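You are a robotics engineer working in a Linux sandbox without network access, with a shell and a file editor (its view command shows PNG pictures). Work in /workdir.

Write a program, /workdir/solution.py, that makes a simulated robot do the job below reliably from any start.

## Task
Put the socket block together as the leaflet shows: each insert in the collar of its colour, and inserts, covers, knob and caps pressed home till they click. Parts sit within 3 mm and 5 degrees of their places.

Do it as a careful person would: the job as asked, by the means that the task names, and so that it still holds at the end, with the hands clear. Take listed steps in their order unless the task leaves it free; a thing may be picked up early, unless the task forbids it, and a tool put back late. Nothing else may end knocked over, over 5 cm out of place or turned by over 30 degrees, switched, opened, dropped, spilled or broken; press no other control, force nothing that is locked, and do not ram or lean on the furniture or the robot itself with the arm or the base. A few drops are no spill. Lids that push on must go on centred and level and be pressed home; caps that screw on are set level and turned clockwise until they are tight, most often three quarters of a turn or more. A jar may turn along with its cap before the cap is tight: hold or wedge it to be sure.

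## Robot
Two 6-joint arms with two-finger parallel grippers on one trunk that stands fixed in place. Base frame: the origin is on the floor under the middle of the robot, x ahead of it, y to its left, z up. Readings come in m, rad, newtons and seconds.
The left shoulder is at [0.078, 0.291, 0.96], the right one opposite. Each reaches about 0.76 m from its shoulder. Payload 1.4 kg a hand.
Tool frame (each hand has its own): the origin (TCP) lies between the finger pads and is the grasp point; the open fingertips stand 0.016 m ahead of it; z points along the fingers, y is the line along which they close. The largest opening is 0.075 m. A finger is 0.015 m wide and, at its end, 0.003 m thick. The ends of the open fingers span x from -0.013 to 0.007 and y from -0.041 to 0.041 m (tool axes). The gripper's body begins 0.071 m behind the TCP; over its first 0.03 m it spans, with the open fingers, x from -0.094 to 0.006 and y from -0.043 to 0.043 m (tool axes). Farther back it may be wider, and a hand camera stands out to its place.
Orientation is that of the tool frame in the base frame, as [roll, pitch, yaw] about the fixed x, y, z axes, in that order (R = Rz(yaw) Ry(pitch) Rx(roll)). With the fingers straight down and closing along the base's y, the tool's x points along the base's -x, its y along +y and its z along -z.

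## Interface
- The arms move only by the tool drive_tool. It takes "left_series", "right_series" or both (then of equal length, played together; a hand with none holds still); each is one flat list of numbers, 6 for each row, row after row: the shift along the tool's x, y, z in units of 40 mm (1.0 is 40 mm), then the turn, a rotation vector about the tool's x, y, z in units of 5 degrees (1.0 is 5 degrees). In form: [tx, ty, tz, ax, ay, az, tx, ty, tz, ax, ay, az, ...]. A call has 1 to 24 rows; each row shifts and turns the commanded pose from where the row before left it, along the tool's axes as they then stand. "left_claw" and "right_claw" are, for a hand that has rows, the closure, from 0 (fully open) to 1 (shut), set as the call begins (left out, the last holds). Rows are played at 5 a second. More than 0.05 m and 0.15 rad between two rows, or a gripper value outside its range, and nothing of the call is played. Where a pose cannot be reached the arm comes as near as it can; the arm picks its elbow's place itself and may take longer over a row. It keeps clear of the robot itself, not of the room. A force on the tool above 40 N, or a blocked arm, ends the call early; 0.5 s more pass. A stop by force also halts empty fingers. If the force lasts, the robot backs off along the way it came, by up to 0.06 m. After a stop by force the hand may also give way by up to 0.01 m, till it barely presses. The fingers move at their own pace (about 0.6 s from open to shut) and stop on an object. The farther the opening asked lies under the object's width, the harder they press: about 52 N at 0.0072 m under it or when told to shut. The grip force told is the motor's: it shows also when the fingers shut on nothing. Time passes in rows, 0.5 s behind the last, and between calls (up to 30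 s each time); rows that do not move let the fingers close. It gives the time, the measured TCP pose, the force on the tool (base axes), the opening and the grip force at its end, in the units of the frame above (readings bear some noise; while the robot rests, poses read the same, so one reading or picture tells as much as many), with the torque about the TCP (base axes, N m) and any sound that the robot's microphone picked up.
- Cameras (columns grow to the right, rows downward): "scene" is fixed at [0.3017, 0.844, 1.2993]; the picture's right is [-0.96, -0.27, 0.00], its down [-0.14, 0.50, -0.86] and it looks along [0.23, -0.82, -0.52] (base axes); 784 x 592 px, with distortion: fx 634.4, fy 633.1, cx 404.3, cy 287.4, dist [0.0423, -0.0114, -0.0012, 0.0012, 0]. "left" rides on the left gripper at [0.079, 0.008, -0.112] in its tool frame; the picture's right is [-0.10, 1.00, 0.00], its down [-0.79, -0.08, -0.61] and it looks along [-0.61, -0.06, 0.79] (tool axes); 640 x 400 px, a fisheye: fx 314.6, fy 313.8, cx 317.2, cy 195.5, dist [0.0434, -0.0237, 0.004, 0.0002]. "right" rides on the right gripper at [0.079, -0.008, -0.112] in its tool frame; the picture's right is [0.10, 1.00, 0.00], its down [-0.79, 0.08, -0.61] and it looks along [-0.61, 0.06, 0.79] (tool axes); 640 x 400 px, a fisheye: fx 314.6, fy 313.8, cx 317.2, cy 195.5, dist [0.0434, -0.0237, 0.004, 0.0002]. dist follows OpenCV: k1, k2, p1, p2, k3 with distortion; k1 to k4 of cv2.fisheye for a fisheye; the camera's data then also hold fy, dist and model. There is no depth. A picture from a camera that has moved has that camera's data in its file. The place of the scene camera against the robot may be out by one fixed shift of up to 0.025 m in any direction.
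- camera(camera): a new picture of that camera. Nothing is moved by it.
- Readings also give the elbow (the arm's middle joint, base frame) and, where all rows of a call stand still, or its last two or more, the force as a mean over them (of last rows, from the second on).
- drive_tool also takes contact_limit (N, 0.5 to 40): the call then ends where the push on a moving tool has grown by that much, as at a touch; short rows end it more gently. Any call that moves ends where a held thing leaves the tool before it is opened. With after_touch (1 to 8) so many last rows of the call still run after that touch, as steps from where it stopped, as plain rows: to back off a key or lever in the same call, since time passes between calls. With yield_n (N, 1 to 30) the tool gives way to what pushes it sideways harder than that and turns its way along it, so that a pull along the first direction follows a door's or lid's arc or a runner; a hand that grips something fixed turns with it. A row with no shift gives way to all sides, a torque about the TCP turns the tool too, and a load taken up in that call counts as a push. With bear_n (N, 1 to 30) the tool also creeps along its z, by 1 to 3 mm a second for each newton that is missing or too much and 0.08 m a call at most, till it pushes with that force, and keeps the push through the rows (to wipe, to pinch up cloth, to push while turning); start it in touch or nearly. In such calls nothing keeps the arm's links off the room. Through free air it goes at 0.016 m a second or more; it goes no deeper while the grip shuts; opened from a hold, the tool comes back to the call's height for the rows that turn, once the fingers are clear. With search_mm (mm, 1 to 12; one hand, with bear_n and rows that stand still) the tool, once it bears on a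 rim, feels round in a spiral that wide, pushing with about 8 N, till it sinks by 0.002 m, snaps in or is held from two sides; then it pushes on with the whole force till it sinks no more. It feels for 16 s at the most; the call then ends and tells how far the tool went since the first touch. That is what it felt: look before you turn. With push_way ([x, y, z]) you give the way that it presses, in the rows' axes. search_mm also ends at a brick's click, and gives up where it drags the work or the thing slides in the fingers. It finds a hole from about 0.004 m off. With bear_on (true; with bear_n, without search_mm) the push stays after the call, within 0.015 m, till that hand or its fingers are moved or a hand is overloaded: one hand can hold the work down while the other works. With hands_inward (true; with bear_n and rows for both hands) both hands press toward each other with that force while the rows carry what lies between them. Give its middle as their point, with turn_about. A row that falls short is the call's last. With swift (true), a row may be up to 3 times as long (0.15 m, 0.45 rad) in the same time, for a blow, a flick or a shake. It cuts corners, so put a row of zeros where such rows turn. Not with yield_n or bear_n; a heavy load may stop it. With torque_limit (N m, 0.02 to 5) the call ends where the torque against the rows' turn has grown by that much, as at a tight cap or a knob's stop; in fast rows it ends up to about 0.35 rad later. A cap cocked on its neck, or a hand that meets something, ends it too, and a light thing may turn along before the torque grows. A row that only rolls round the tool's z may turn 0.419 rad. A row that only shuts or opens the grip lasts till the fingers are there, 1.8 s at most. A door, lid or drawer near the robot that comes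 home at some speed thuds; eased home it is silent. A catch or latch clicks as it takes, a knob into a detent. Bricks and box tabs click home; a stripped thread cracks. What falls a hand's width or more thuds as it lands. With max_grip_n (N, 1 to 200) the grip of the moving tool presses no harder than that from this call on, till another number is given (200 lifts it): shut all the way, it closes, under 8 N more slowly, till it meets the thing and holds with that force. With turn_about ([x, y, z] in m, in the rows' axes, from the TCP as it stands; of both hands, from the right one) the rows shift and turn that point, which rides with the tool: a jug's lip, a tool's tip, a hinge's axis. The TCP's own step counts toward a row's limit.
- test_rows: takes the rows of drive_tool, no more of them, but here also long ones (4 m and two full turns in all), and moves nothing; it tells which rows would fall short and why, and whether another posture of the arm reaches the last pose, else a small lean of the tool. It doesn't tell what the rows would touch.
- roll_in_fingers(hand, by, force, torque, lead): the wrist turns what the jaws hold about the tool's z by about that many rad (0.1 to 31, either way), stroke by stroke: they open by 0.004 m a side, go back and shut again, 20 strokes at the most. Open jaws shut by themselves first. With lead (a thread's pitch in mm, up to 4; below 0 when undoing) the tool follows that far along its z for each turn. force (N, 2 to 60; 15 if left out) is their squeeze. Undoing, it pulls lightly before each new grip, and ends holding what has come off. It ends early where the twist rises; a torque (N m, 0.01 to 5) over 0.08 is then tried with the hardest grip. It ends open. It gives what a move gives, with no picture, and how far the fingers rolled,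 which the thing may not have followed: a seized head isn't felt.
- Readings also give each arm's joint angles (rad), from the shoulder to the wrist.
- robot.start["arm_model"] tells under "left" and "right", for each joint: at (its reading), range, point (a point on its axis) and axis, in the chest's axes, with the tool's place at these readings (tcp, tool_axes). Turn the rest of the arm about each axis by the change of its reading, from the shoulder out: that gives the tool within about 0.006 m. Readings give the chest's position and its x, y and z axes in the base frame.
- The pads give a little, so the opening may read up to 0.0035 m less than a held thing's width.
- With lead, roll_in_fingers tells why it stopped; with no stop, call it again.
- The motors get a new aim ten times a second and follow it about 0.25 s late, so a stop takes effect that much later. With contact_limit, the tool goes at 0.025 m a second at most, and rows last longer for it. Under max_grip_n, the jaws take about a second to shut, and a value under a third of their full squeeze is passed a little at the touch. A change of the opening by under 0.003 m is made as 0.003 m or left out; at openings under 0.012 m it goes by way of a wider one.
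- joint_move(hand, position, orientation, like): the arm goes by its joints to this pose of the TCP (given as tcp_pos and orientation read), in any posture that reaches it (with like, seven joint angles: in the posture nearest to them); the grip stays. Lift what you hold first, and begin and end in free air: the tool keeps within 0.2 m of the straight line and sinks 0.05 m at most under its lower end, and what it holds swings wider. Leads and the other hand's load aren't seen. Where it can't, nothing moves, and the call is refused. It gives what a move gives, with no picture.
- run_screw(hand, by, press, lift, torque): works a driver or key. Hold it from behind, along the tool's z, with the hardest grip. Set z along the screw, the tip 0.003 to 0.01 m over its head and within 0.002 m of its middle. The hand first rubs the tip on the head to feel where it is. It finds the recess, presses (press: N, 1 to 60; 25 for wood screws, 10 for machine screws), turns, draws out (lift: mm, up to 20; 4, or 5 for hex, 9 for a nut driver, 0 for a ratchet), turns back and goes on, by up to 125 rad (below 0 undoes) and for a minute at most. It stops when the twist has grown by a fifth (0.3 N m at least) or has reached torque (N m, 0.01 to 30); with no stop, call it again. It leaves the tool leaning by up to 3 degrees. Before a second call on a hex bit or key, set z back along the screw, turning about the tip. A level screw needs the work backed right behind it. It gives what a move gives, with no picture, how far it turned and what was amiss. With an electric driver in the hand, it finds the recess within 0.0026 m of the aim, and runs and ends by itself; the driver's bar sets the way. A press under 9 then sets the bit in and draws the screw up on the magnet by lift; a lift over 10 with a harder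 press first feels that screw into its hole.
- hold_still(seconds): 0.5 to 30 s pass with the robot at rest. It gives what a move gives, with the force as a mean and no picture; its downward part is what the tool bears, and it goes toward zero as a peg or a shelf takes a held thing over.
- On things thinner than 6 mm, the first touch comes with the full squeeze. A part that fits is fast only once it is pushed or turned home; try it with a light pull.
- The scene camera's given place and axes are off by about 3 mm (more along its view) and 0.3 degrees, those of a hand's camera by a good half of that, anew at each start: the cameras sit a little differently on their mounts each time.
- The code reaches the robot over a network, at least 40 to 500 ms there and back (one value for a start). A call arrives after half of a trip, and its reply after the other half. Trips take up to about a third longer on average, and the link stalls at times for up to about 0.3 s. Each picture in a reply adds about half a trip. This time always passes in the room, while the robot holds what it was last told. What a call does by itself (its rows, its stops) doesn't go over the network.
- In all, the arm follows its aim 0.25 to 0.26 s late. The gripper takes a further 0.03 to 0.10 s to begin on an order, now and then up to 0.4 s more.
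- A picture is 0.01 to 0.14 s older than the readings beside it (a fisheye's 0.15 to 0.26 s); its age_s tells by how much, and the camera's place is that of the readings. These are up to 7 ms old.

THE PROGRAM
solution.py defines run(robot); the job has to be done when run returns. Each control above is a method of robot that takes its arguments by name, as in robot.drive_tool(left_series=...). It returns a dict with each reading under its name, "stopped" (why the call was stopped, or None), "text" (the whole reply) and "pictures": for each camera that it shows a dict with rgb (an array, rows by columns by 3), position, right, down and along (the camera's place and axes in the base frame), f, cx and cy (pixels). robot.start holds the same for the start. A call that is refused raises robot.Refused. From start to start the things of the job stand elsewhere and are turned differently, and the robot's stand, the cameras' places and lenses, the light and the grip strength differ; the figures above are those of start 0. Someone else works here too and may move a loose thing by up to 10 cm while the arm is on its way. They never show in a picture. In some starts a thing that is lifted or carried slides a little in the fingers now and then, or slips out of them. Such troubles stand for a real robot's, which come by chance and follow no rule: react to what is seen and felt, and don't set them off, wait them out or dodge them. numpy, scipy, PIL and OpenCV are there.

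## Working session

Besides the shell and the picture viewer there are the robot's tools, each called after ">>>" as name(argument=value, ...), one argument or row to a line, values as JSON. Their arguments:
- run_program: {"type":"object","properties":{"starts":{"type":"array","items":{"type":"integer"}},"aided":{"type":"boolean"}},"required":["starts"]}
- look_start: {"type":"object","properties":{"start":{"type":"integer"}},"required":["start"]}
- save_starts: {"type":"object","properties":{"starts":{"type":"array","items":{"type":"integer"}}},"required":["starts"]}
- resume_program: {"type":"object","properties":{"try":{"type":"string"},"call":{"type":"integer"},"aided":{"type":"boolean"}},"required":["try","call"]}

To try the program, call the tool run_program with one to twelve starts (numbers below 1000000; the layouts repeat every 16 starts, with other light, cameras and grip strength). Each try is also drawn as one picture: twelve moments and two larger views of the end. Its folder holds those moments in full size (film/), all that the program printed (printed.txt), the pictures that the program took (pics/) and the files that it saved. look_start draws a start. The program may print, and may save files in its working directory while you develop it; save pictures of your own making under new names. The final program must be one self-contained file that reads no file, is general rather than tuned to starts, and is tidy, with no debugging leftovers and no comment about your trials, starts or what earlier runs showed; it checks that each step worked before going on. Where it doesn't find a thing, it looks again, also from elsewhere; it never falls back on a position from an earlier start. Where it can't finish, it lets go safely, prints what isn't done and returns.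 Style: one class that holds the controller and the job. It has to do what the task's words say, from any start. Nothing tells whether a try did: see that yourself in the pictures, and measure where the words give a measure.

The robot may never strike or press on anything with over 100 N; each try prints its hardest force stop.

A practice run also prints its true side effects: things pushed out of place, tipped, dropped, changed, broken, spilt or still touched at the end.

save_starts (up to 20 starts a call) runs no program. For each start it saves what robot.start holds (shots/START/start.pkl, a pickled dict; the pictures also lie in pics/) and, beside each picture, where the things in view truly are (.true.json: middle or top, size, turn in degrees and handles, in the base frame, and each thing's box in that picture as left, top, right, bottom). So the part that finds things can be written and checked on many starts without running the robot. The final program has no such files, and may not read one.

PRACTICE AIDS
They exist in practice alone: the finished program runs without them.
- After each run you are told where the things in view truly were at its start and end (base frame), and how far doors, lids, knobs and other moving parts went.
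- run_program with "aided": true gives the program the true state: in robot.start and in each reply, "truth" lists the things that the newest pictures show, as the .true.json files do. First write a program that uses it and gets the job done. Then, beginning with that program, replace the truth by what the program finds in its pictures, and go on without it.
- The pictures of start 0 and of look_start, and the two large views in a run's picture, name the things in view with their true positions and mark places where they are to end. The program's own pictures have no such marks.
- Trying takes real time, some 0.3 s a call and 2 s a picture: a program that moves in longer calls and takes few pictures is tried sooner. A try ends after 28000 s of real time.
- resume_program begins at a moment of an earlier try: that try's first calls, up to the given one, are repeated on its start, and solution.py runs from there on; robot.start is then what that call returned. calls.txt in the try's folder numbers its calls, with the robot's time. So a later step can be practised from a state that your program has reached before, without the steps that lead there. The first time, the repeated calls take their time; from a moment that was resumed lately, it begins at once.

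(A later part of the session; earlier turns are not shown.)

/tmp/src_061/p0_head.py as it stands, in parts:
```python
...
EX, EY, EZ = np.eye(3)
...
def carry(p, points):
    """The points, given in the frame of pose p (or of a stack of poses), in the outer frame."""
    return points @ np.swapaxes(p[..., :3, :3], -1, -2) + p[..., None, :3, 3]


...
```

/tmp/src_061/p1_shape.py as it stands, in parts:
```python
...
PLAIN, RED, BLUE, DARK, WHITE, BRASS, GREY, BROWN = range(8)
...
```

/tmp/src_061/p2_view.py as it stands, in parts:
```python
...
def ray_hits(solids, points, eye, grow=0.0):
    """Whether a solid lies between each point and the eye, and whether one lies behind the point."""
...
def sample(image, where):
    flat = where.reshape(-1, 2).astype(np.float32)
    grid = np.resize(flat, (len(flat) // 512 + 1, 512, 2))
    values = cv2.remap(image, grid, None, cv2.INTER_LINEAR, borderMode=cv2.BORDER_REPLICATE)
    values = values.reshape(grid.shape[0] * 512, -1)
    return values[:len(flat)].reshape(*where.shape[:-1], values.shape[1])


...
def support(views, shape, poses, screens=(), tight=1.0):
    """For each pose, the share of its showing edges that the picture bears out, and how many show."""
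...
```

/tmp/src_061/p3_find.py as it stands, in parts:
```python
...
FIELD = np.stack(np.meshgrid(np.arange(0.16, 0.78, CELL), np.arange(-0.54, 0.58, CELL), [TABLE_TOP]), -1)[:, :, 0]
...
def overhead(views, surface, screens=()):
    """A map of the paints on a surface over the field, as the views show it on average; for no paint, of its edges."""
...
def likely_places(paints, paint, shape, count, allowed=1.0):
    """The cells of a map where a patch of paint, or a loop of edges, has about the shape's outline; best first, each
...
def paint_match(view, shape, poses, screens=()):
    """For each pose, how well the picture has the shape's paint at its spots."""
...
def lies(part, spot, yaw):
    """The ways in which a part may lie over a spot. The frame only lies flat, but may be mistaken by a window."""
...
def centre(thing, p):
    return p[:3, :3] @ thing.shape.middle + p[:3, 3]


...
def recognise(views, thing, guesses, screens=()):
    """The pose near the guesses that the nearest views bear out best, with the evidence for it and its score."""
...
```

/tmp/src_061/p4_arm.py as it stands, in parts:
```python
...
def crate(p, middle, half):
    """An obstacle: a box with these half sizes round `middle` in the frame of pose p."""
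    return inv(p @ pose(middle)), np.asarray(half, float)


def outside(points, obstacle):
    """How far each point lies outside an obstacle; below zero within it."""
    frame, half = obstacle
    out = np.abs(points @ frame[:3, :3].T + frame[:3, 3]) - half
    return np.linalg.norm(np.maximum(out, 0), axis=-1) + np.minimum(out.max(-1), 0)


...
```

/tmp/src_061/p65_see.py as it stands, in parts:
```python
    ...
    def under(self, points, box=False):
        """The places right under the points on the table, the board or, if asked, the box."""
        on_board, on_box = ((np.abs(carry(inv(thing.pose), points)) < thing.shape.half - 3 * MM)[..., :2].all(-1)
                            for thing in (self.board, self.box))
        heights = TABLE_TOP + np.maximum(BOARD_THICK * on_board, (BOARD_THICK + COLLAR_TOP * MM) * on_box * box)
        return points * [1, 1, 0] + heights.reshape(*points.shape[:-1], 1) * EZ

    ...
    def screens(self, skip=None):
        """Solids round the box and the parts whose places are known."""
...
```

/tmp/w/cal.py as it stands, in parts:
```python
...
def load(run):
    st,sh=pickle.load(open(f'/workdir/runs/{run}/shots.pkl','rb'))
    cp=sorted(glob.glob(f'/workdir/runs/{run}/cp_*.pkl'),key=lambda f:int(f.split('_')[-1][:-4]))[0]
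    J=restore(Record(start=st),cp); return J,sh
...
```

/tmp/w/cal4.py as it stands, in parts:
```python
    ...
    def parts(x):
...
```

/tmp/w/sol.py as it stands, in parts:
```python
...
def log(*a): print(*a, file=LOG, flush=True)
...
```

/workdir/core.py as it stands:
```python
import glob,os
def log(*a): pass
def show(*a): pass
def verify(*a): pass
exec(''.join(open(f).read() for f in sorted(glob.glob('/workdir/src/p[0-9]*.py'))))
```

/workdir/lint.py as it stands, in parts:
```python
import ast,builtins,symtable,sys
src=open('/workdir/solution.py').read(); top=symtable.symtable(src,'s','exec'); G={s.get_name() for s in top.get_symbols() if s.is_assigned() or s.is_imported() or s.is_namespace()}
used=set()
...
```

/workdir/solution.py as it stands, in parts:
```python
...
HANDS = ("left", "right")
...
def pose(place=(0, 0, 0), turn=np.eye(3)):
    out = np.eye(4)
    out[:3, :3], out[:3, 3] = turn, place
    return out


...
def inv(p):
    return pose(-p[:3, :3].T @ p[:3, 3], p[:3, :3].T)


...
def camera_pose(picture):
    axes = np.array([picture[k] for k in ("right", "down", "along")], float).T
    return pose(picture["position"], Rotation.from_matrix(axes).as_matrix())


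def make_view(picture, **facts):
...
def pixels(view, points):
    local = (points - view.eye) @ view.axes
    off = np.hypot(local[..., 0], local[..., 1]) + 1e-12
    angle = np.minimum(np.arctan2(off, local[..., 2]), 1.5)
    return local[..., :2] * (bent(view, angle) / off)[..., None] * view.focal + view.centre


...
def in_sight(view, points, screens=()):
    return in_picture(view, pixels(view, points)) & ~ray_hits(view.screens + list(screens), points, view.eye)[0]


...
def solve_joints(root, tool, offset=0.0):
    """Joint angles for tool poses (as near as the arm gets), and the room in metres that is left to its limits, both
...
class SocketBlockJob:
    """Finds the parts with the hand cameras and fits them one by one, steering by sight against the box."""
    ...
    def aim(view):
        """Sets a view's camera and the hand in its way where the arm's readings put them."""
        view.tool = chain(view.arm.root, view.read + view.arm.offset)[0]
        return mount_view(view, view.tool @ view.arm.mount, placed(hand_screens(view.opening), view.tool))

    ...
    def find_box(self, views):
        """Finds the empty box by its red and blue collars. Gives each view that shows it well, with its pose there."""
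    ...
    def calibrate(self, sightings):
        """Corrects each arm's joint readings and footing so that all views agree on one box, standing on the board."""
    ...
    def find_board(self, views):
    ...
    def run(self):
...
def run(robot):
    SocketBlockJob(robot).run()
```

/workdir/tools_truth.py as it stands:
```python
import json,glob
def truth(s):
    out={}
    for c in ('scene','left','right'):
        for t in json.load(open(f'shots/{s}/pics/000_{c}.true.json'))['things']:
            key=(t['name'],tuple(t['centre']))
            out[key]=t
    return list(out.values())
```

```bash
cd /workdir && cat src/p2_view.py; cat src/p1b_parts.py | sed -n 1,73p
```

```text
# ---------------------------------------------------------------- matching shapes in a hand camera's picture

def ray_hits(solids, points, eye, grow=0.0):
    """Whether a solid lies between each point and the eye, and whether one lies behind the point."""
    starts, runs = (p.reshape(-1, 3).T.astype(np.float32) for p in (points, eye - points))
    before, behind = np.zeros((2, starts.shape[1]), bool)
    for planes in solids:
        planes = planes.astype(np.float32)
        slope = planes[:, :3] @ runs
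        slope[np.abs(slope) < 1e-9] = 1e-9
        cut = (np.float32(grow) - planes[:, 3:] - planes[:, :3] @ starts) / slope
        far = np.copysign(np.float32(1e9), slope)
        enter, leave = np.minimum(cut, -far).max(0), np.maximum(cut, -far).min(0)
        before |= np.maximum(enter, 0) < np.minimum(leave, 1)
        behind |= enter < np.minimum(leave, 0)
    return before.reshape(points.shape[:-1]), behind.reshape(points.shape[:-1])


def placed(solids, p, grow=0.0):
    """Convex solids carried into the outer frame by pose p."""
    return [(planes - [0, 0, 0, grow]) @ inv(p) for planes in solids]


def camera_pose(picture):
    axes = np.array([picture[k] for k in ("right", "down", "along")], float).T
    return pose(picture["position"], Rotation.from_matrix(axes).as_matrix())


def make_view(picture, **facts):
    raw = picture["rgb"].astype(np.float32)
    fine = cv2.GaussianBlur(raw, (0, 0), 0.8)
    return Record(rgb=picture["rgb"], fine=fine, soft=cv2.GaussianBlur(raw, (0, 0), 1.5),
                  burnt=cv2.erode((fine.min(-1) > 244).astype(np.float32), np.ones((5, 5))),
                  dist=np.array(picture["dist"], float), level=float(np.median(fine[:200])) + 4,
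                  focal=np.array([picture["f"], picture["fy"]]), centre=np.array([picture["cx"], picture["cy"]]),
                  grain=max(0.5, 2.2 * float(np.median(np.abs(np.diff(fine[:150], axis=1))))), **facts)


def mount_view(view, camera, screens=()):
    """Gives a view the pose of its camera, and the solids that stand in its way."""
    view.eye, view.axes, view.screens = camera[:3, 3], camera[:3, :3], list(screens)
    return view


def bent(view, angle):
    k, square = view.dist, angle * angle
    return angle * (1 + square * (k[0] + square * (k[1] + square * (k[2] + square * k[3]))))


def pixels(view, points):
    local = (points - view.eye) @ view.axes
    off = np.hypot(local[..., 0], local[..., 1]) + 1e-12
    angle = np.minimum(np.arctan2(off, local[..., 2]), 1.5)
    return local[..., :2] * (bent(view, angle) / off)[..., None] * view.focal + view.centre


def in_picture(view, where, margin=4):
    size = np.array(view.rgb.shape[1::-1])
    return ((where > margin) & (where < size - margin)).all(-1) & (np.linalg.norm(where - view.centre, axis=-1) < 345)


def sample(image, where):
    flat = where.reshape(-1, 2).astype(np.float32)
    grid = np.resize(flat, (len(flat) // 512 + 1, 512, 2))
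    values = cv2.remap(image, grid, None, cv2.INTER_LINEAR, borderMode=cv2.BORDER_REPLICATE)
    values = values.reshape(grid.shape[0] * 512, -1)
    return values[:len(flat)].reshape(*where.shape[:-1], values.shape[1])


def turned(poses, h, vectors):
    return np.einsum("nij,nj->ni", poses[h, :3, :3], vectors)


def eye_in(view, poses):
    return np.einsum("hji,hj->hi", poses[:, :3, :3], view.eye - poses[:, :3, 3])


def showing_edges(view, shape, poses, screens=()):
    """The edge samples that show at each pose: pose index, sample index, and whether the paint ends there."""
    eye = eye_in(view, poses)
    sight = unit(eye[:, None] - shape.at)
    one, two = np.sum(sight * shape.face1, -1), np.sum(sight * shape.face2, -1)
    border = (one > 0) != (two > 0)
    shows = border | shape.sharp & (np.minimum(one, two) > 0.1) | shape.flat & (one > 0.12)
    h, i = np.nonzero(shows & (np.abs(np.sum(sight * shape.along, -1)) < 0.97))
    hidden, backed = ray_hits(shape.solids, shape.at[i], eye[h], -0.25 * MM)
    points = turned(poses, h, shape.at[i]) + poses[h, :3, 3]
    hidden |= ray_hits(view.screens + list(screens), points, view.eye)[0]
    where = pixels(view, points)
    keep = ~hidden & in_picture(view, where) & (sample(view.burnt, where)[:, 0] < 0.5)
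    painted = shape.flat[i] | border[h, i] & (~backed | (shape.paint[i] != shape.paint[0]))
    return h[keep], i[keep], painted[keep]


def match_edges(view, shape, poses, h, i, painted, reach):
    """Seeks each sample's edge up to `reach` pixels to its sides: how far off it is, and how sure."""
    points = turned(poses, h, shape.at[i]) + poses[h, :3, 3]
    along = turned(poses, h, shape.along[i])
    across = unit(np.cross(points - view.eye, along))
    across *= np.where(np.sum(across * turned(poses, h, shape.outward[i]), 1) < 0, -1, 1)[:, None]
    here = pixels(view, points)
    way = (pixels(view, points + 0.1 * MM * across) - here) / (0.1 * MM)
    lag = 2 if reach > 4 else 4
    steps = np.arange(-reach - 1, reach + 1.01, 2 / lag)
    line = here[:, None] + steps[:, None] * unit(way)[:, None]
    if reach > 4:
        colour = sample(view.soft, line)
    else:
        side = unit(pixels(view, points + 0.1 * MM * along) - here)[:, None]
        colour = sum(sample(view.fine, line + k * side) for k in (-2, 0, 2)) / 3
    fall = colour[:, :-lag] - colour[:, lag:]
    agree = np.einsum("nsc,nc->ns", fall, TONES[shape.paint[i]] * painted[:, None])
    size = np.sqrt(np.einsum("nsc,nsc->ns", fall, fall))
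    size = np.maximum(size + 1.5 * np.minimum(agree, 0), 0) + np.maximum(agree, 0)
    size /= 2 * view.grain + 0.04 * colour.mean((1, 2))[:, None]
    steps = steps[lag // 2 + 1:-lag // 2 - 1]
    left, mid, right = size[:, :-2], size[:, 1:-1], size[:, 2:]
    sure = np.where((mid >= left) & (mid > right), mid * mid / (mid * mid + 2.0), 0)
    sure *= (mid / (size.max(1, keepdims=True) + 1e-6)) ** 0.35
    best = np.arange(len(h)), np.argmax(sure * np.exp(-0.5 * (steps / (0.6 * reach)) ** 2), 1)
    between = (right[best] - left[best]) / (2 * mid[best] - left[best] - right[best] + 1e-6)
    return points, across * np.linalg.norm(way, axis=1)[:, None], steps[best[1]] + np.clip(between, -1, 1) / lag, sure[best]


def matches(views, shape, poses, reach, screens):
    """For all edge samples that show: pose and sample index, paint flag, place, pixels per metre across, offset, trust."""
    showing = [(view, showing_edges(view, shape, poses, screens)) for view in views]
    found = [edges + match_edges(view, shape, poses, *edges, reach) for view, edges in showing if len(edges[0])]
    return [np.concatenate(column) for column in zip(*found)]


def ties(shift, turn):
    """Weights that hold a fit to a guess, from how far (m, rad; per axis) that may be out."""
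    return np.diag(1 / np.r_[np.ones(3) * shift, np.ones(3) * turn] ** 2)


def fit(views, shape, poses, reaches=(8, 6, 4, 3, 2, 2), tie=ties(10 * MM, 15 * DEG), screens=(), anchor=None):
    """Moves each pose till the shape's edges lie on those of the picture; it is tied to the anchor, or else to its start."""
    poses = np.array(poses, float).reshape(-1, 4, 4)
    first = poses.copy() if anchor is None else np.broadcast_to(anchor, poses.shape)
    for reach in reaches:
        found = matches(views, shape, poses, reach, screens)
        if not found:
            break
        h, _, _, points, across, off, sure = found
        pivots = carry(poses, shape.middle[None])[:, 0]
        rows = np.c_[across, np.cross(points - pivots[h], across)]
        drift = np.c_[pivots - carry(first, shape.middle[None])[:, 0],
                      Rotation.from_matrix(poses[:, :3, :3] @ np.swapaxes(first[:, :3, :3], 1, 2)).as_rotvec()]
        member = csr_matrix((np.ones(len(h)), (h, np.arange(len(h)))), shape=(len(poses), len(h)))
        step, spread = np.zeros((len(poses), 6)), 0.25 * reach
        for width in (3, 1.5, 1):
            rest = (off - np.sum(rows * step[h], 1)) / (width * spread)
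            weighted = rows * (sure / (1 + rest ** 2) ** 2 / (2 * spread) ** 2)[:, None]
            normal = (member @ (weighted[:, :, None] * rows[:, None]).reshape(-1, 36)).reshape(-1, 6, 6) + tie
            step = np.linalg.solve(normal, (member @ (weighted * off[:, None]) - drift @ tie)[..., None])[..., 0]
        poses[:, :3, :3] = Rotation.from_rotvec(step[:, 3:]).as_matrix() @ poses[:, :3, :3]
        poses[:, :3, 3] = pivots + step[:, :3] - poses[:, :3, :3] @ shape.middle
    return poses


def support(views, shape, poses, screens=(), tight=1.0):
    """For each pose, the share of its showing edges that the picture bears out, and how many show."""
    poses = np.array(poses, float).reshape(-1, 4, 4)
    found = matches(views, shape, poses, 3, screens)
    if not found:
        return np.zeros((2, len(poses)))
    h, i, painted, _, _, off, sure = found
    weight = np.where(painted, 1.0 + shape.flat[i], 0.5)
    total = np.bincount(h, weight, len(poses))
    borne = np.bincount(h, weight * sure * np.exp(-0.5 * (off / tight) ** 2), len(poses))
    return borne / (total + 2), total


def scatter(view, guess, count, spread):
    """A guess, and others like it that are out by some `spread` degrees as the camera sees them."""
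    turns = Rotation.from_rotvec(np.random.default_rng(count).normal(0, spread * DEG, (count, 3))).as_matrix()
    return np.array([guess] + [pose(view.eye, turn) @ pose(-view.eye) @ guess for turn in turns])


def merit(view, shape, poses, screens=()):
    """For each pose, by how many edge samples the picture bears it out better than chance would."""
    shares, counts = support([view], shape, poses, screens)
    return counts * (shares - 0.3)


def best_fit(view, thing, guesses, tie=ties(15 * MM, 6 * DEG), screens=(), reaches=(12, 8, 6, 4, 3), anchor=None):
    """The pose that the picture bears out best, starting from these guesses, and how well it does."""
    poses = fit([view], thing.rough, guesses, reaches, tie, screens, anchor)
    best = poses[merit(view, thing.rough, poses, screens).argmax()]
    best = fit([view], thing.shape, best, (3, 2, 2, 2), tie, screens, anchor)
    return best[0], support([view], thing.shape, best, screens)[0][0]


PITCH, HOLE_X, BOX_TOP, COLLAR_TOP = 71.0, 129.0, 47.0, 51.0
COLLAR_PAINTS = (RED, DARK, BLUE)


def box_pieces(length=289.4, width=88.0, collar=51.7, inner=(46.5, 40.7), hole=18.0, flange=8.1, label=(45.8, 11.6, 33.8)):
    out = block(bevelled(length, width, flange, BOX_TOP, corner=6), GREY, None)
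    out += block(bevelled(320, 104, 0, flange), GREY, None)
    for x, paint in zip((-PITCH, 0, PITCH), COLLAR_PAINTS):
        outer = [oblong(collar, collar, z, x) for z in (BOX_TOP, COLLAR_TOP)]
        out += solid(*outer) + walls(outer, paint, EZ)
        out += walls([oblong(*inner, z, x) for z in (BOX_TOP, COLLAR_TOP)], PLAIN, None, hole=True)
        out += mark(oblong(label[0], label[1], -width / 2, x, label[2])[:, [0, 2, 1]], -EY, paint)
    return out + [p for x in (-HOLE_X, HOLE_X) for p in mark(circle(hole, BOX_TOP, x, sides=12), EZ, DARK)]


def board_pieces():
    out = block(bevelled(500, 280, 0, 12), BROWN, None)
    for y in (-92, -23.5, 47.5, 116):
        out += solid(*[oblong(60, 8, z, -208, y) for z in (12, 22)])
    for y in (-25, 45):
        out += solid(*[circle(26, z, 215, y, 12) for z in (12, 23)])
    return out


def insert_pieces(paint, body=(46.0, 40.0, 31.0), head=(38.0, 30.0), under=1.5, over=1.75, pad=(6.2, 10.2, 10.0), top=43.0):
    out = block(bevelled(*body[:2], 0, body[2], under), paint) + block(bevelled(*head, body[2], top, 0, over), paint, EZ)
    return out + [p for x in (-pad[2], pad[2]) for p in mark(oblong(*pad[:2], top, x), EZ, BRASS)]


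def frame_pieces(window=53.0, low=0.6, high=6.4):
    out = walls(bevelled(222, 80, low, high, corner=5), WHITE)
    for x in (-PITCH, 0, PITCH):
        out += walls([oblong(window, window, z, x) for z in (low, high)], WHITE, hole=True)
    bars = [(218, 13.5, 0, y) for y in (-33.25, 33.25)] + [(18, 53, x, 0) for x in (-35.5, 35.5)]
    for length, width, x, y in bars + [(13.5, 53, x, 0) for x in (-104.25, 104.25)]:
        out += solid(oblong(length, width, low, x, y), oblong(length, width, high, x, y))
        for z, face in ((low, -EZ), (high, EZ)):
            out += dots(np.array([[x + k * (length - 13) / 2, y + k * (width - 13) / 2, z] for k in (-.8, 0, .8)]) * MM,
                        face, WHITE)
    return out


def cover_base(height, crown=None):
    """A cover's rounded lower part, with the recess for an insert's head in its underside."""
    return block(bevelled(56, 56, 0, height, corner=2.6), WHITE, crown=crown) + mark(oblong(38.6, 30.6, 0), -EZ, DARK)


def switch_cover_pieces():
    return cover_base(8) + block(bevelled(56, 56, 8, 16, 0, 1.5), WHITE, None) + mark(oblong(14, 4, 16), EZ, RED)


def socket_cover_pieces(height=20.5, floor=10.4):
    out = [p for p in cover_base(height, EZ) if p[0] != "solid"] + solid(*bevelled(56, 56, 0, floor, corner=2.6))
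    for length, width, x, y in [(54, 8.5, 0, -23.7), (54, 8.5, 0, 23.7), (8.5, 54, -23.7, 0), (8.5, 54, 23.7, 0)]:
        out += solid(oblong(length, width, floor, x, y), oblong(length, width, height, x, y))
    out += mark(circle(38.5, height), EZ, PLAIN)
    return out + [p for x in (-9.5, 9.5) for p in mark(circle(4.5, floor, x, sides=8), EZ, DARK)]


def timer_cover_pieces(height=14.1):
    out = cover_base(8) + block(bevelled(56, 56, 8, height), WHITE, None)
    out += block(bevelled(5.7, None, height, 24, 0, 1.2), BRASS, EZ)
    return out + [p for k in range(12) for p in mark(carry(spin(EZ, 30 * k), oblong(4.6, 1.9, height, 21)), EZ, BLUE)]


def knob_pieces(diameter=27.25, height=16.45, hole=8.0):
    return block(bevelled(diameter, None, 0, height), BLUE) + mark(circle(hole, 0, sides=12), -EZ, DARK)


def cap_pieces(head=23.9, stem=17.6, neck=10.0, height=22.0, under=1.5, over=2.0):
    return block(bevelled(head, None, neck, height, 0, over), DARK) + block(bevelled(stem, None, 0, neck, under), DARK)
```

>>> save_starts(
  starts=[259],
)

```text
shots/259: start.pkl, pics/000_scene.true.json, pics/000_right.true.json, pics/000_left.true.json
```

```bash
cd /workdir && ls runs/061_start259/pics/*.png | xargs -n1 basename | sed 's/.png//; s/left/l/; s/right/r/' | tr '\n' ' '; cat fake.py | head -30; cat off.py
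```

```text
000_l 000_r 000_scene 006_l 008_l 011_l 013_l 015_l 018_l 021_r 024_r 026_r 028_r 031_r 033_r 036_r 039_r 041_r 046_r 049_r 058_r 061_r 063_r 068_r 071_r 073_r 086_r 092_r 106_l 108_l 110_l 115_l 117_l 120_l 132_l 138_l 149_l 153_r 155_r 161_r 163_r 165_r 177_r 183_r 195_l 197_l 200_l 204_l 207_l 211_l 218_l 221_l 223_l 227_l 230_l 232_l 237_l 240_l 249_l 252_l 262_l 265_l 273_l 280_r 282_r 286_l 288_l 294_l 296_l 305_l 308_r 310_r 315_r 317_r 319_r 331_r 334_r 342_r 347_r 360_r 363_l 365_l 370_l 372_l 374_l 382_l 387_l 400_r 402_r 407_r 409_r 411_r 415_l 417_l 419_l 421_l 423_l 425_l 427_l 430_r 432_r 434_r 436_r 438_r 440_r 444_l 446_l 448_l 450_l 452_l 454_l 456_l 459_r 461_r 463_r 465_r 467_r 469_r 473_l 475_l 477_l 480_r 484_l 486_l 488_l 490_l 492_l 494_l 497_r 499_r 501_r 503_r 505_r 507_r 510_r 513_l 515_l 517_l 519_l 521_l 523_l 526_r 528_r 530_r 532_r 534_r 536_r 539_r 541_r 543_r 545_r 548_l 550_l 552_l 554_l 556_l 558_l 561_r 563_r 566_r 568_r 570_r 572_r 575_l 577_l 579_l 581_l 583_l 586_l 588_l 591_r 593_r 595_r 597_r 599_r 601_r """A job object fed from stored survey runs."""
from off import *
from tools_truth import truth
TN={'frame':'cover frame','knob':'timer knob','cap':'blanking cap'}
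def tpose(t,h=None): return pose(np.array(t['centre'])-[0,0,(h or t['size'][2])/2],rot(EZ*t['yaw']*DEG))
def job(n):
    run=glob.glob(f'/workdir/runs/02[34]_start{n}')[0]; st,S=load(run); mounts,first=pickle.load(open(run+'/mounts.pkl','rb'))
    st=dict(st); st['pictures']=first; J=SocketBlockJob(Record(start=st))
    V=[J.aim(make_view(s.pic,arm=J.arms[HANDS.index(s.hand)],read=s.q,opening=s.opening,tag=s.tag,truth=s.truth)) for s in S]
    return J,V,truth(n%16)
def caljob(n):
    J,V,T=job(n); A,B,board=pickle.load(open(f'v/cal{n}.pkl','rb'))
    for a,(root,off) in zip(J.arms,A): a.root,a.offset=root,off
    J.box.pose=B; J.board.pose=board; J.note(J.reply)
    return J,[J.aim(v) for v in V],T
from core import *
import pickle,sys,time
np.set_printoptions(precision=2,suppress=True,linewidth=200)
def load(run):
    st,sh=pickle.load(open(run+'/shots.pkl','rb'))
    roots={}
    for n in HANDS:
        p=np.array(st['arm_model'][n]['point'])+st['chest position']; roots[n]=pose(np.r_[p[0,:2],p[1,2]])
    out=[]
    for s in sh:
        h=s['hand']; p=dict(s['pic']); p['rgb']=cv2.imdecode(p['rgb'],1); r=s['read']
        T=pose(r[h+'_tcp_pos'],Rotation.from_euler('xyz',r[h+'_orientation']).as_matrix())
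        out.append(Record(hand=h,pic=p,tool=T,q=solve_joints(roots[h],T)[0],root=roots[h],cam=camera_pose(p),opening=r[h+'_grip_width'],tag=s['tag'],truth=s['truth'],read=r,n=s['n'],extra=s.get('extra')))
    return st,out
def view_of(s,off=np.zeros(6)):
    T=chain(s.root,s.q+off)[0]
    return make_view(s.pic,T@inv(s.tool)@s.cam,placed(hand_screens(s.opening),T))
def draw(view,shape,p,im,col=(0,255,0),k=1,screens=()):
    h,i,_=showing_edges(view,shape,p[None],screens)
    for u in pixels(view,carry(p,shape.at[i])): cv2.circle(im,(int((u[0]+.5)*k*4-2),int((u[1]+.5)*k*4-2)),3,col,-1,cv2.LINE_AA,2)
def big(view,k=1): return cv2.resize(view.rgb[:,:,::-1],None,fx=k,fy=k,interpolation=cv2.INTER_CUBIC)
from devlib import sheet
def shot(S,n):
    s=[s for s in S if s.n==n][0]; e=s.extra[-1]; T=e['tool'][HANDS.index(s.hand)]
    return make_view(s.pic,e['cam'],placed(hand_screens(s.opening),T)),e['poses'],T
def zoom(v,shape,p,size=500,g=.6,dots=True,fill=.6):
    u=pixels(v,carry(p,shape.points)); c=(u.min(0)+u.max(0))/2; r=(u.max(0)-u.min(0)).max()*fill; k=size/(2*r)
    M=np.array([[k,0,size/2-k*c[0]],[0,k,size/2-k*c[1]]]); im=cv2.warpAffine(v.rgb[:,:,::-1],M,(size,size),flags=cv2.INTER_CUBIC); im=(255*(im/255.)**g).astype(np.uint8)
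    if dots:
        h,i,_=showing_edges(v,shape,p[None])
        for a in pixels(v,carry(p,shape.at[i])): cv2.circle(im,tuple(((M@np.r_[a,1])*4).astype(int).tolist()),4,(0,255,0),-1,cv2.LINE_AA,2)
    return im
```

```bash
cd /workdir && cat > replay.py <<'EOF'
"""Offline job from the pictures of an unaided run."""
import sys, json, glob, pickle, time, os
import numpy as np, cv2
exec(open('/workdir/solution.py').read())
np.set_printoptions(precision=3, suppress=True, linewidth=200)
def load_pic(path):
    p=json.load(open(path[:-4]+'.json')); p['rgb']=cv2.imread(path)[:,:,::-1].copy(); return p
def make_job(run, start):
    st=pickle.load(open(f'/workdir/shots/{start}/start.pkl','rb'))
    J=SocketBlockJob(Record(start=st)); V={}
    told={a.name: inv(a.read_tool)@camera_pose(st['pictures'][a.name]) for a in J.arms}
    for f in sorted(glob.glob(f'/workdir/runs/{run}_start{start}/pics/*.png')):
        n,h=os.path.basename(f)[:-4].split('_')
        if n=='000': continue
        p=load_pic(f); arm=J.arms[HANDS.index(h)]
        V[int(n)]=make_view(p,arm=arm,read=solve_joints(arm.told_root,camera_pose(p)@inv(told[h]))[0],opening=0.075)
    ks=sorted(V); first=[J.aim(V[k]) for k in ks[:12]]
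    J.calibrate(J.find_box(first)); first=[J.aim(v) for v in first]; J.find_board(first)
    for v in V.values(): J.aim(v)
    return J,V,first
def crop(v,spot,size=200,r=50):
    u=pixels(v,np.array(spot,float)[None])[0]; k=size/(2*r)
    M=np.array([[k,0,size/2-k*u[0]],[0,k,size/2-k*u[1]]]); return cv2.warpAffine(v.rgb[:,:,::-1].copy(),M,(size,size),flags=cv2.INTER_CUBIC)
EOF
cat > t51.py <<'EOF'
from replay import *
t=time.time(); J,V,first=make_job('061',259); print(time.time()-t, J.box.pose[:3,3], J.board.pose[:3,3])
ims=[]
for k,v in V.items():
    spot=(0.536,-0.338,0.752) if k<400 else (0.547,-0.409,0.752)
    if (k<34 or k>=407) and in_sight(v,np.array([spot]))[0]:
        im=crop(v,spot,160); cv2.putText(im,f'{k} {np.linalg.norm(v.eye-spot):.2f}',(3,14),0,.45,(0,0,255),1); ims.append(im)
print(len(ims))
while len(ims)%9: ims.append(ims[0]*0)
cv2.imwrite('v/s.png',np.vstack([np.hstack(ims[k:k+9]) for k in range(0,len(ims),9)]))
EOF
python3 t51.py
```

```text
23.617448091506958 [ 0.64  -0.034  0.75 ] [0.505 0.036 0.74 ]
59
```

View /workdir/v/s.png

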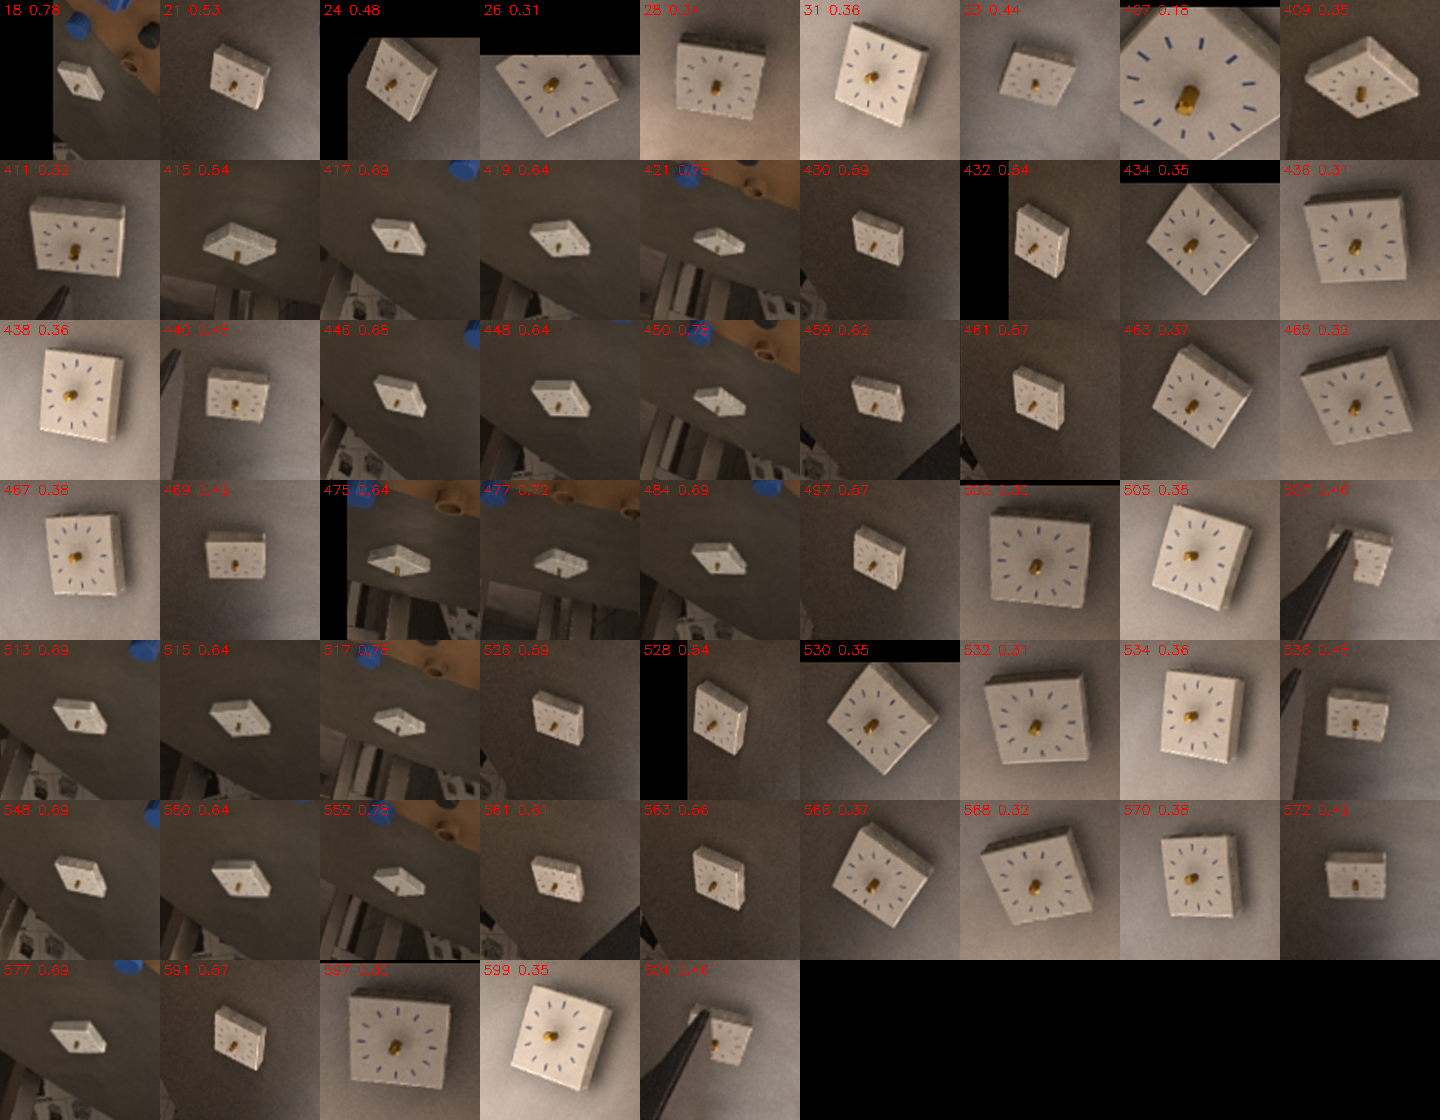

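```bash
cd /workdir && cat > t52.py <<'EOF'
from replay import *
J,V,first=make_job('061',259)
part=J.parts[6]; spot=np.array([0.547,-0.409,0.74])
for k in (407,409,411,434,436,438,463,465,467,503,505):
    v=V[k]; f=recognise([v],part,lies(part,spot,161),())
    col=sample(v.fine,pixels(v,carry(f.pose,part.shape.spot_at[part.shape.spot_face[:,2]>.9]))).mean(0)
    print(k,'score %.2f'%f.score,'support %.2f'%support([v],part.shape,f.pose)[0][0],'paint %.2f'%paint_match(v,part.shape,f.pose[None])[0],centre(part,f.pose),f.pose[2,2].round(2),col.round(),'level',round(v.level),'r-b %.2f'%np.log((col[0]+4)/(col[2]+4)), 'median', np.median(v.fine[:200].reshape(-1,3),0).round())
views=[V[k] for k in V if 415<=k<=440]
floor=J.under(FIELD)
paints=overhead(views,floor+part.shape.middle,J.screens())
cv2.imwrite('v/s.png',np.hstack([(255*np.clip(paints[...,p],0,1)).astype(np.uint8) for p in (WHITE,PLAIN,GREY)]).repeat(2,0).repeat(2,1))
astray = np.maximum(outside(floor, crate(J.board.pose, J.board.shape.middle, J.board.shape.half)), 0)
chance = ~ray_hits(J.screens(), floor, 100 * EZ)[0] / (1 + (astray / 0.17) ** 4)
for paint in (WHITE,PLAIN):
    print(paint,[FIELD[c][:2].round(2).tolist() for c,y in likely_places(paints,paint,part.shape,8,chance)])
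    print(paint,[FIELD[c][:2].round(2).tolist() for c,y in likely_places(paints,paint,part.shape,8,chance>0)])
k=np.unravel_index(np.linalg.norm(FIELD-spot,axis=-1).argmin(),FIELD.shape[:2]); print(astray[k],chance[k])
EOF
python3 t52.py; grep -n "PLAIN\b.*=\|TONES" src/p0_head.py src/p1_shape.py
```

```text
407 score 0.49 support 0.79 paint 0.49 [ 0.551 -0.41   0.753] 1.0 [145. 129. 118.] level 109 r-b 0.20 median [121. 101.  89.]
409 score 0.55 support 0.72 paint 0.84 [ 0.551 -0.414  0.752] 1.0 [169. 149. 131.] level 80 r-b 0.25 median [89. 73. 62.]
411 score 0.60 support 0.76 paint 0.84 [ 0.551 -0.413  0.751] 1.0 [143. 126. 111.] level 65 r-b 0.24 median [74. 59. 45.]
434 score 0.61 support 0.81 paint 0.71 [ 0.55  -0.412  0.75 ] 1.0 [148. 131. 116.] level 93 r-b 0.24 median [103.  80.  70.]
436 score 0.46 support 0.75 paint 0.52 [ 0.549 -0.409  0.752] 1.0 [151. 133. 119.] level 105 r-b 0.23 median [117.  99.  87.]
438 score 0.43 support 0.77 paint 0.85 [ 0.554 -0.413  0.745] 1.0 [205. 183. 165.] level 99 r-b 0.21 median [110.  93.  79.]
463 score 0.62 support 0.79 paint 0.80 [ 0.551 -0.413  0.749] 1.0 [157. 139. 123.] level 87 r-b 0.24 median [104.  77.  62.]
465 score 0.56 support 0.79 paint 0.64 [ 0.549 -0.409  0.752] 1.0 [146. 129. 115.] level 97 r-b 0.23 median [107.  91.  80.]
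467 score 0.36 support 0.75 paint 0.87 [ 0.553 -0.412  0.741] 1.0 [183. 163. 146.] level 74 r-b 0.22 median [85. 71. 60.]
503 score 0.49 support 0.80 paint 0.47 [ 0.549 -0.408  0.75 ] 1.0 [133. 117. 105.] level 95 r-b 0.23 median [105.  88.  77.]
505 score 0.48 support 0.79 paint 0.83 [ 0.553 -0.412  0.746] 1.0 [197. 177. 160.] level 102 r-b 0.20 median [115.  96.  82.]
4 [[0.66, 0.33], [0.63, 0.27], [0.63, 0.32], [0.66, 0.42], [0.78, -0.01], [0.59, 0.33], [0.7, 0.32], [0.73, 0.17]]
4 [[0.55, -0.41], [0.74, 0.42], [0.66, 0.42], [0.78, -0.01], [0.66, 0.33], [0.63, 0.27], [0.75, 0.32], [0.63, 0.32]]
0 [[0.59, 0.37], [0.66, 0.37], [0.59, -0.19], [0.59, 0.25], [0.5, -0.2], [0.7, 0.37], [0.48, -0.04], [0.42, -0.22]]
0 [[0.58, 0.46], [0.66, 0.37], [0.58, 0.37], [0.76, 0.37], [0.54, -0.41], [0.66, 0.47], [0.74, 0.47], [0.7, 0.37]]
0.19565543413381098 0.363032390845943
src/p1_shape.py:5:PLAIN, RED, BLUE, DARK, WHITE, BRASS, GREY, BROWN = range(8)
src/p1_shape.py:7:TONES = np.array([[0, 0, 0], [.82, -.55, -.27], [-.75, 0, .75], [-.58, -.58, -.58], [0, 0, 0],
```

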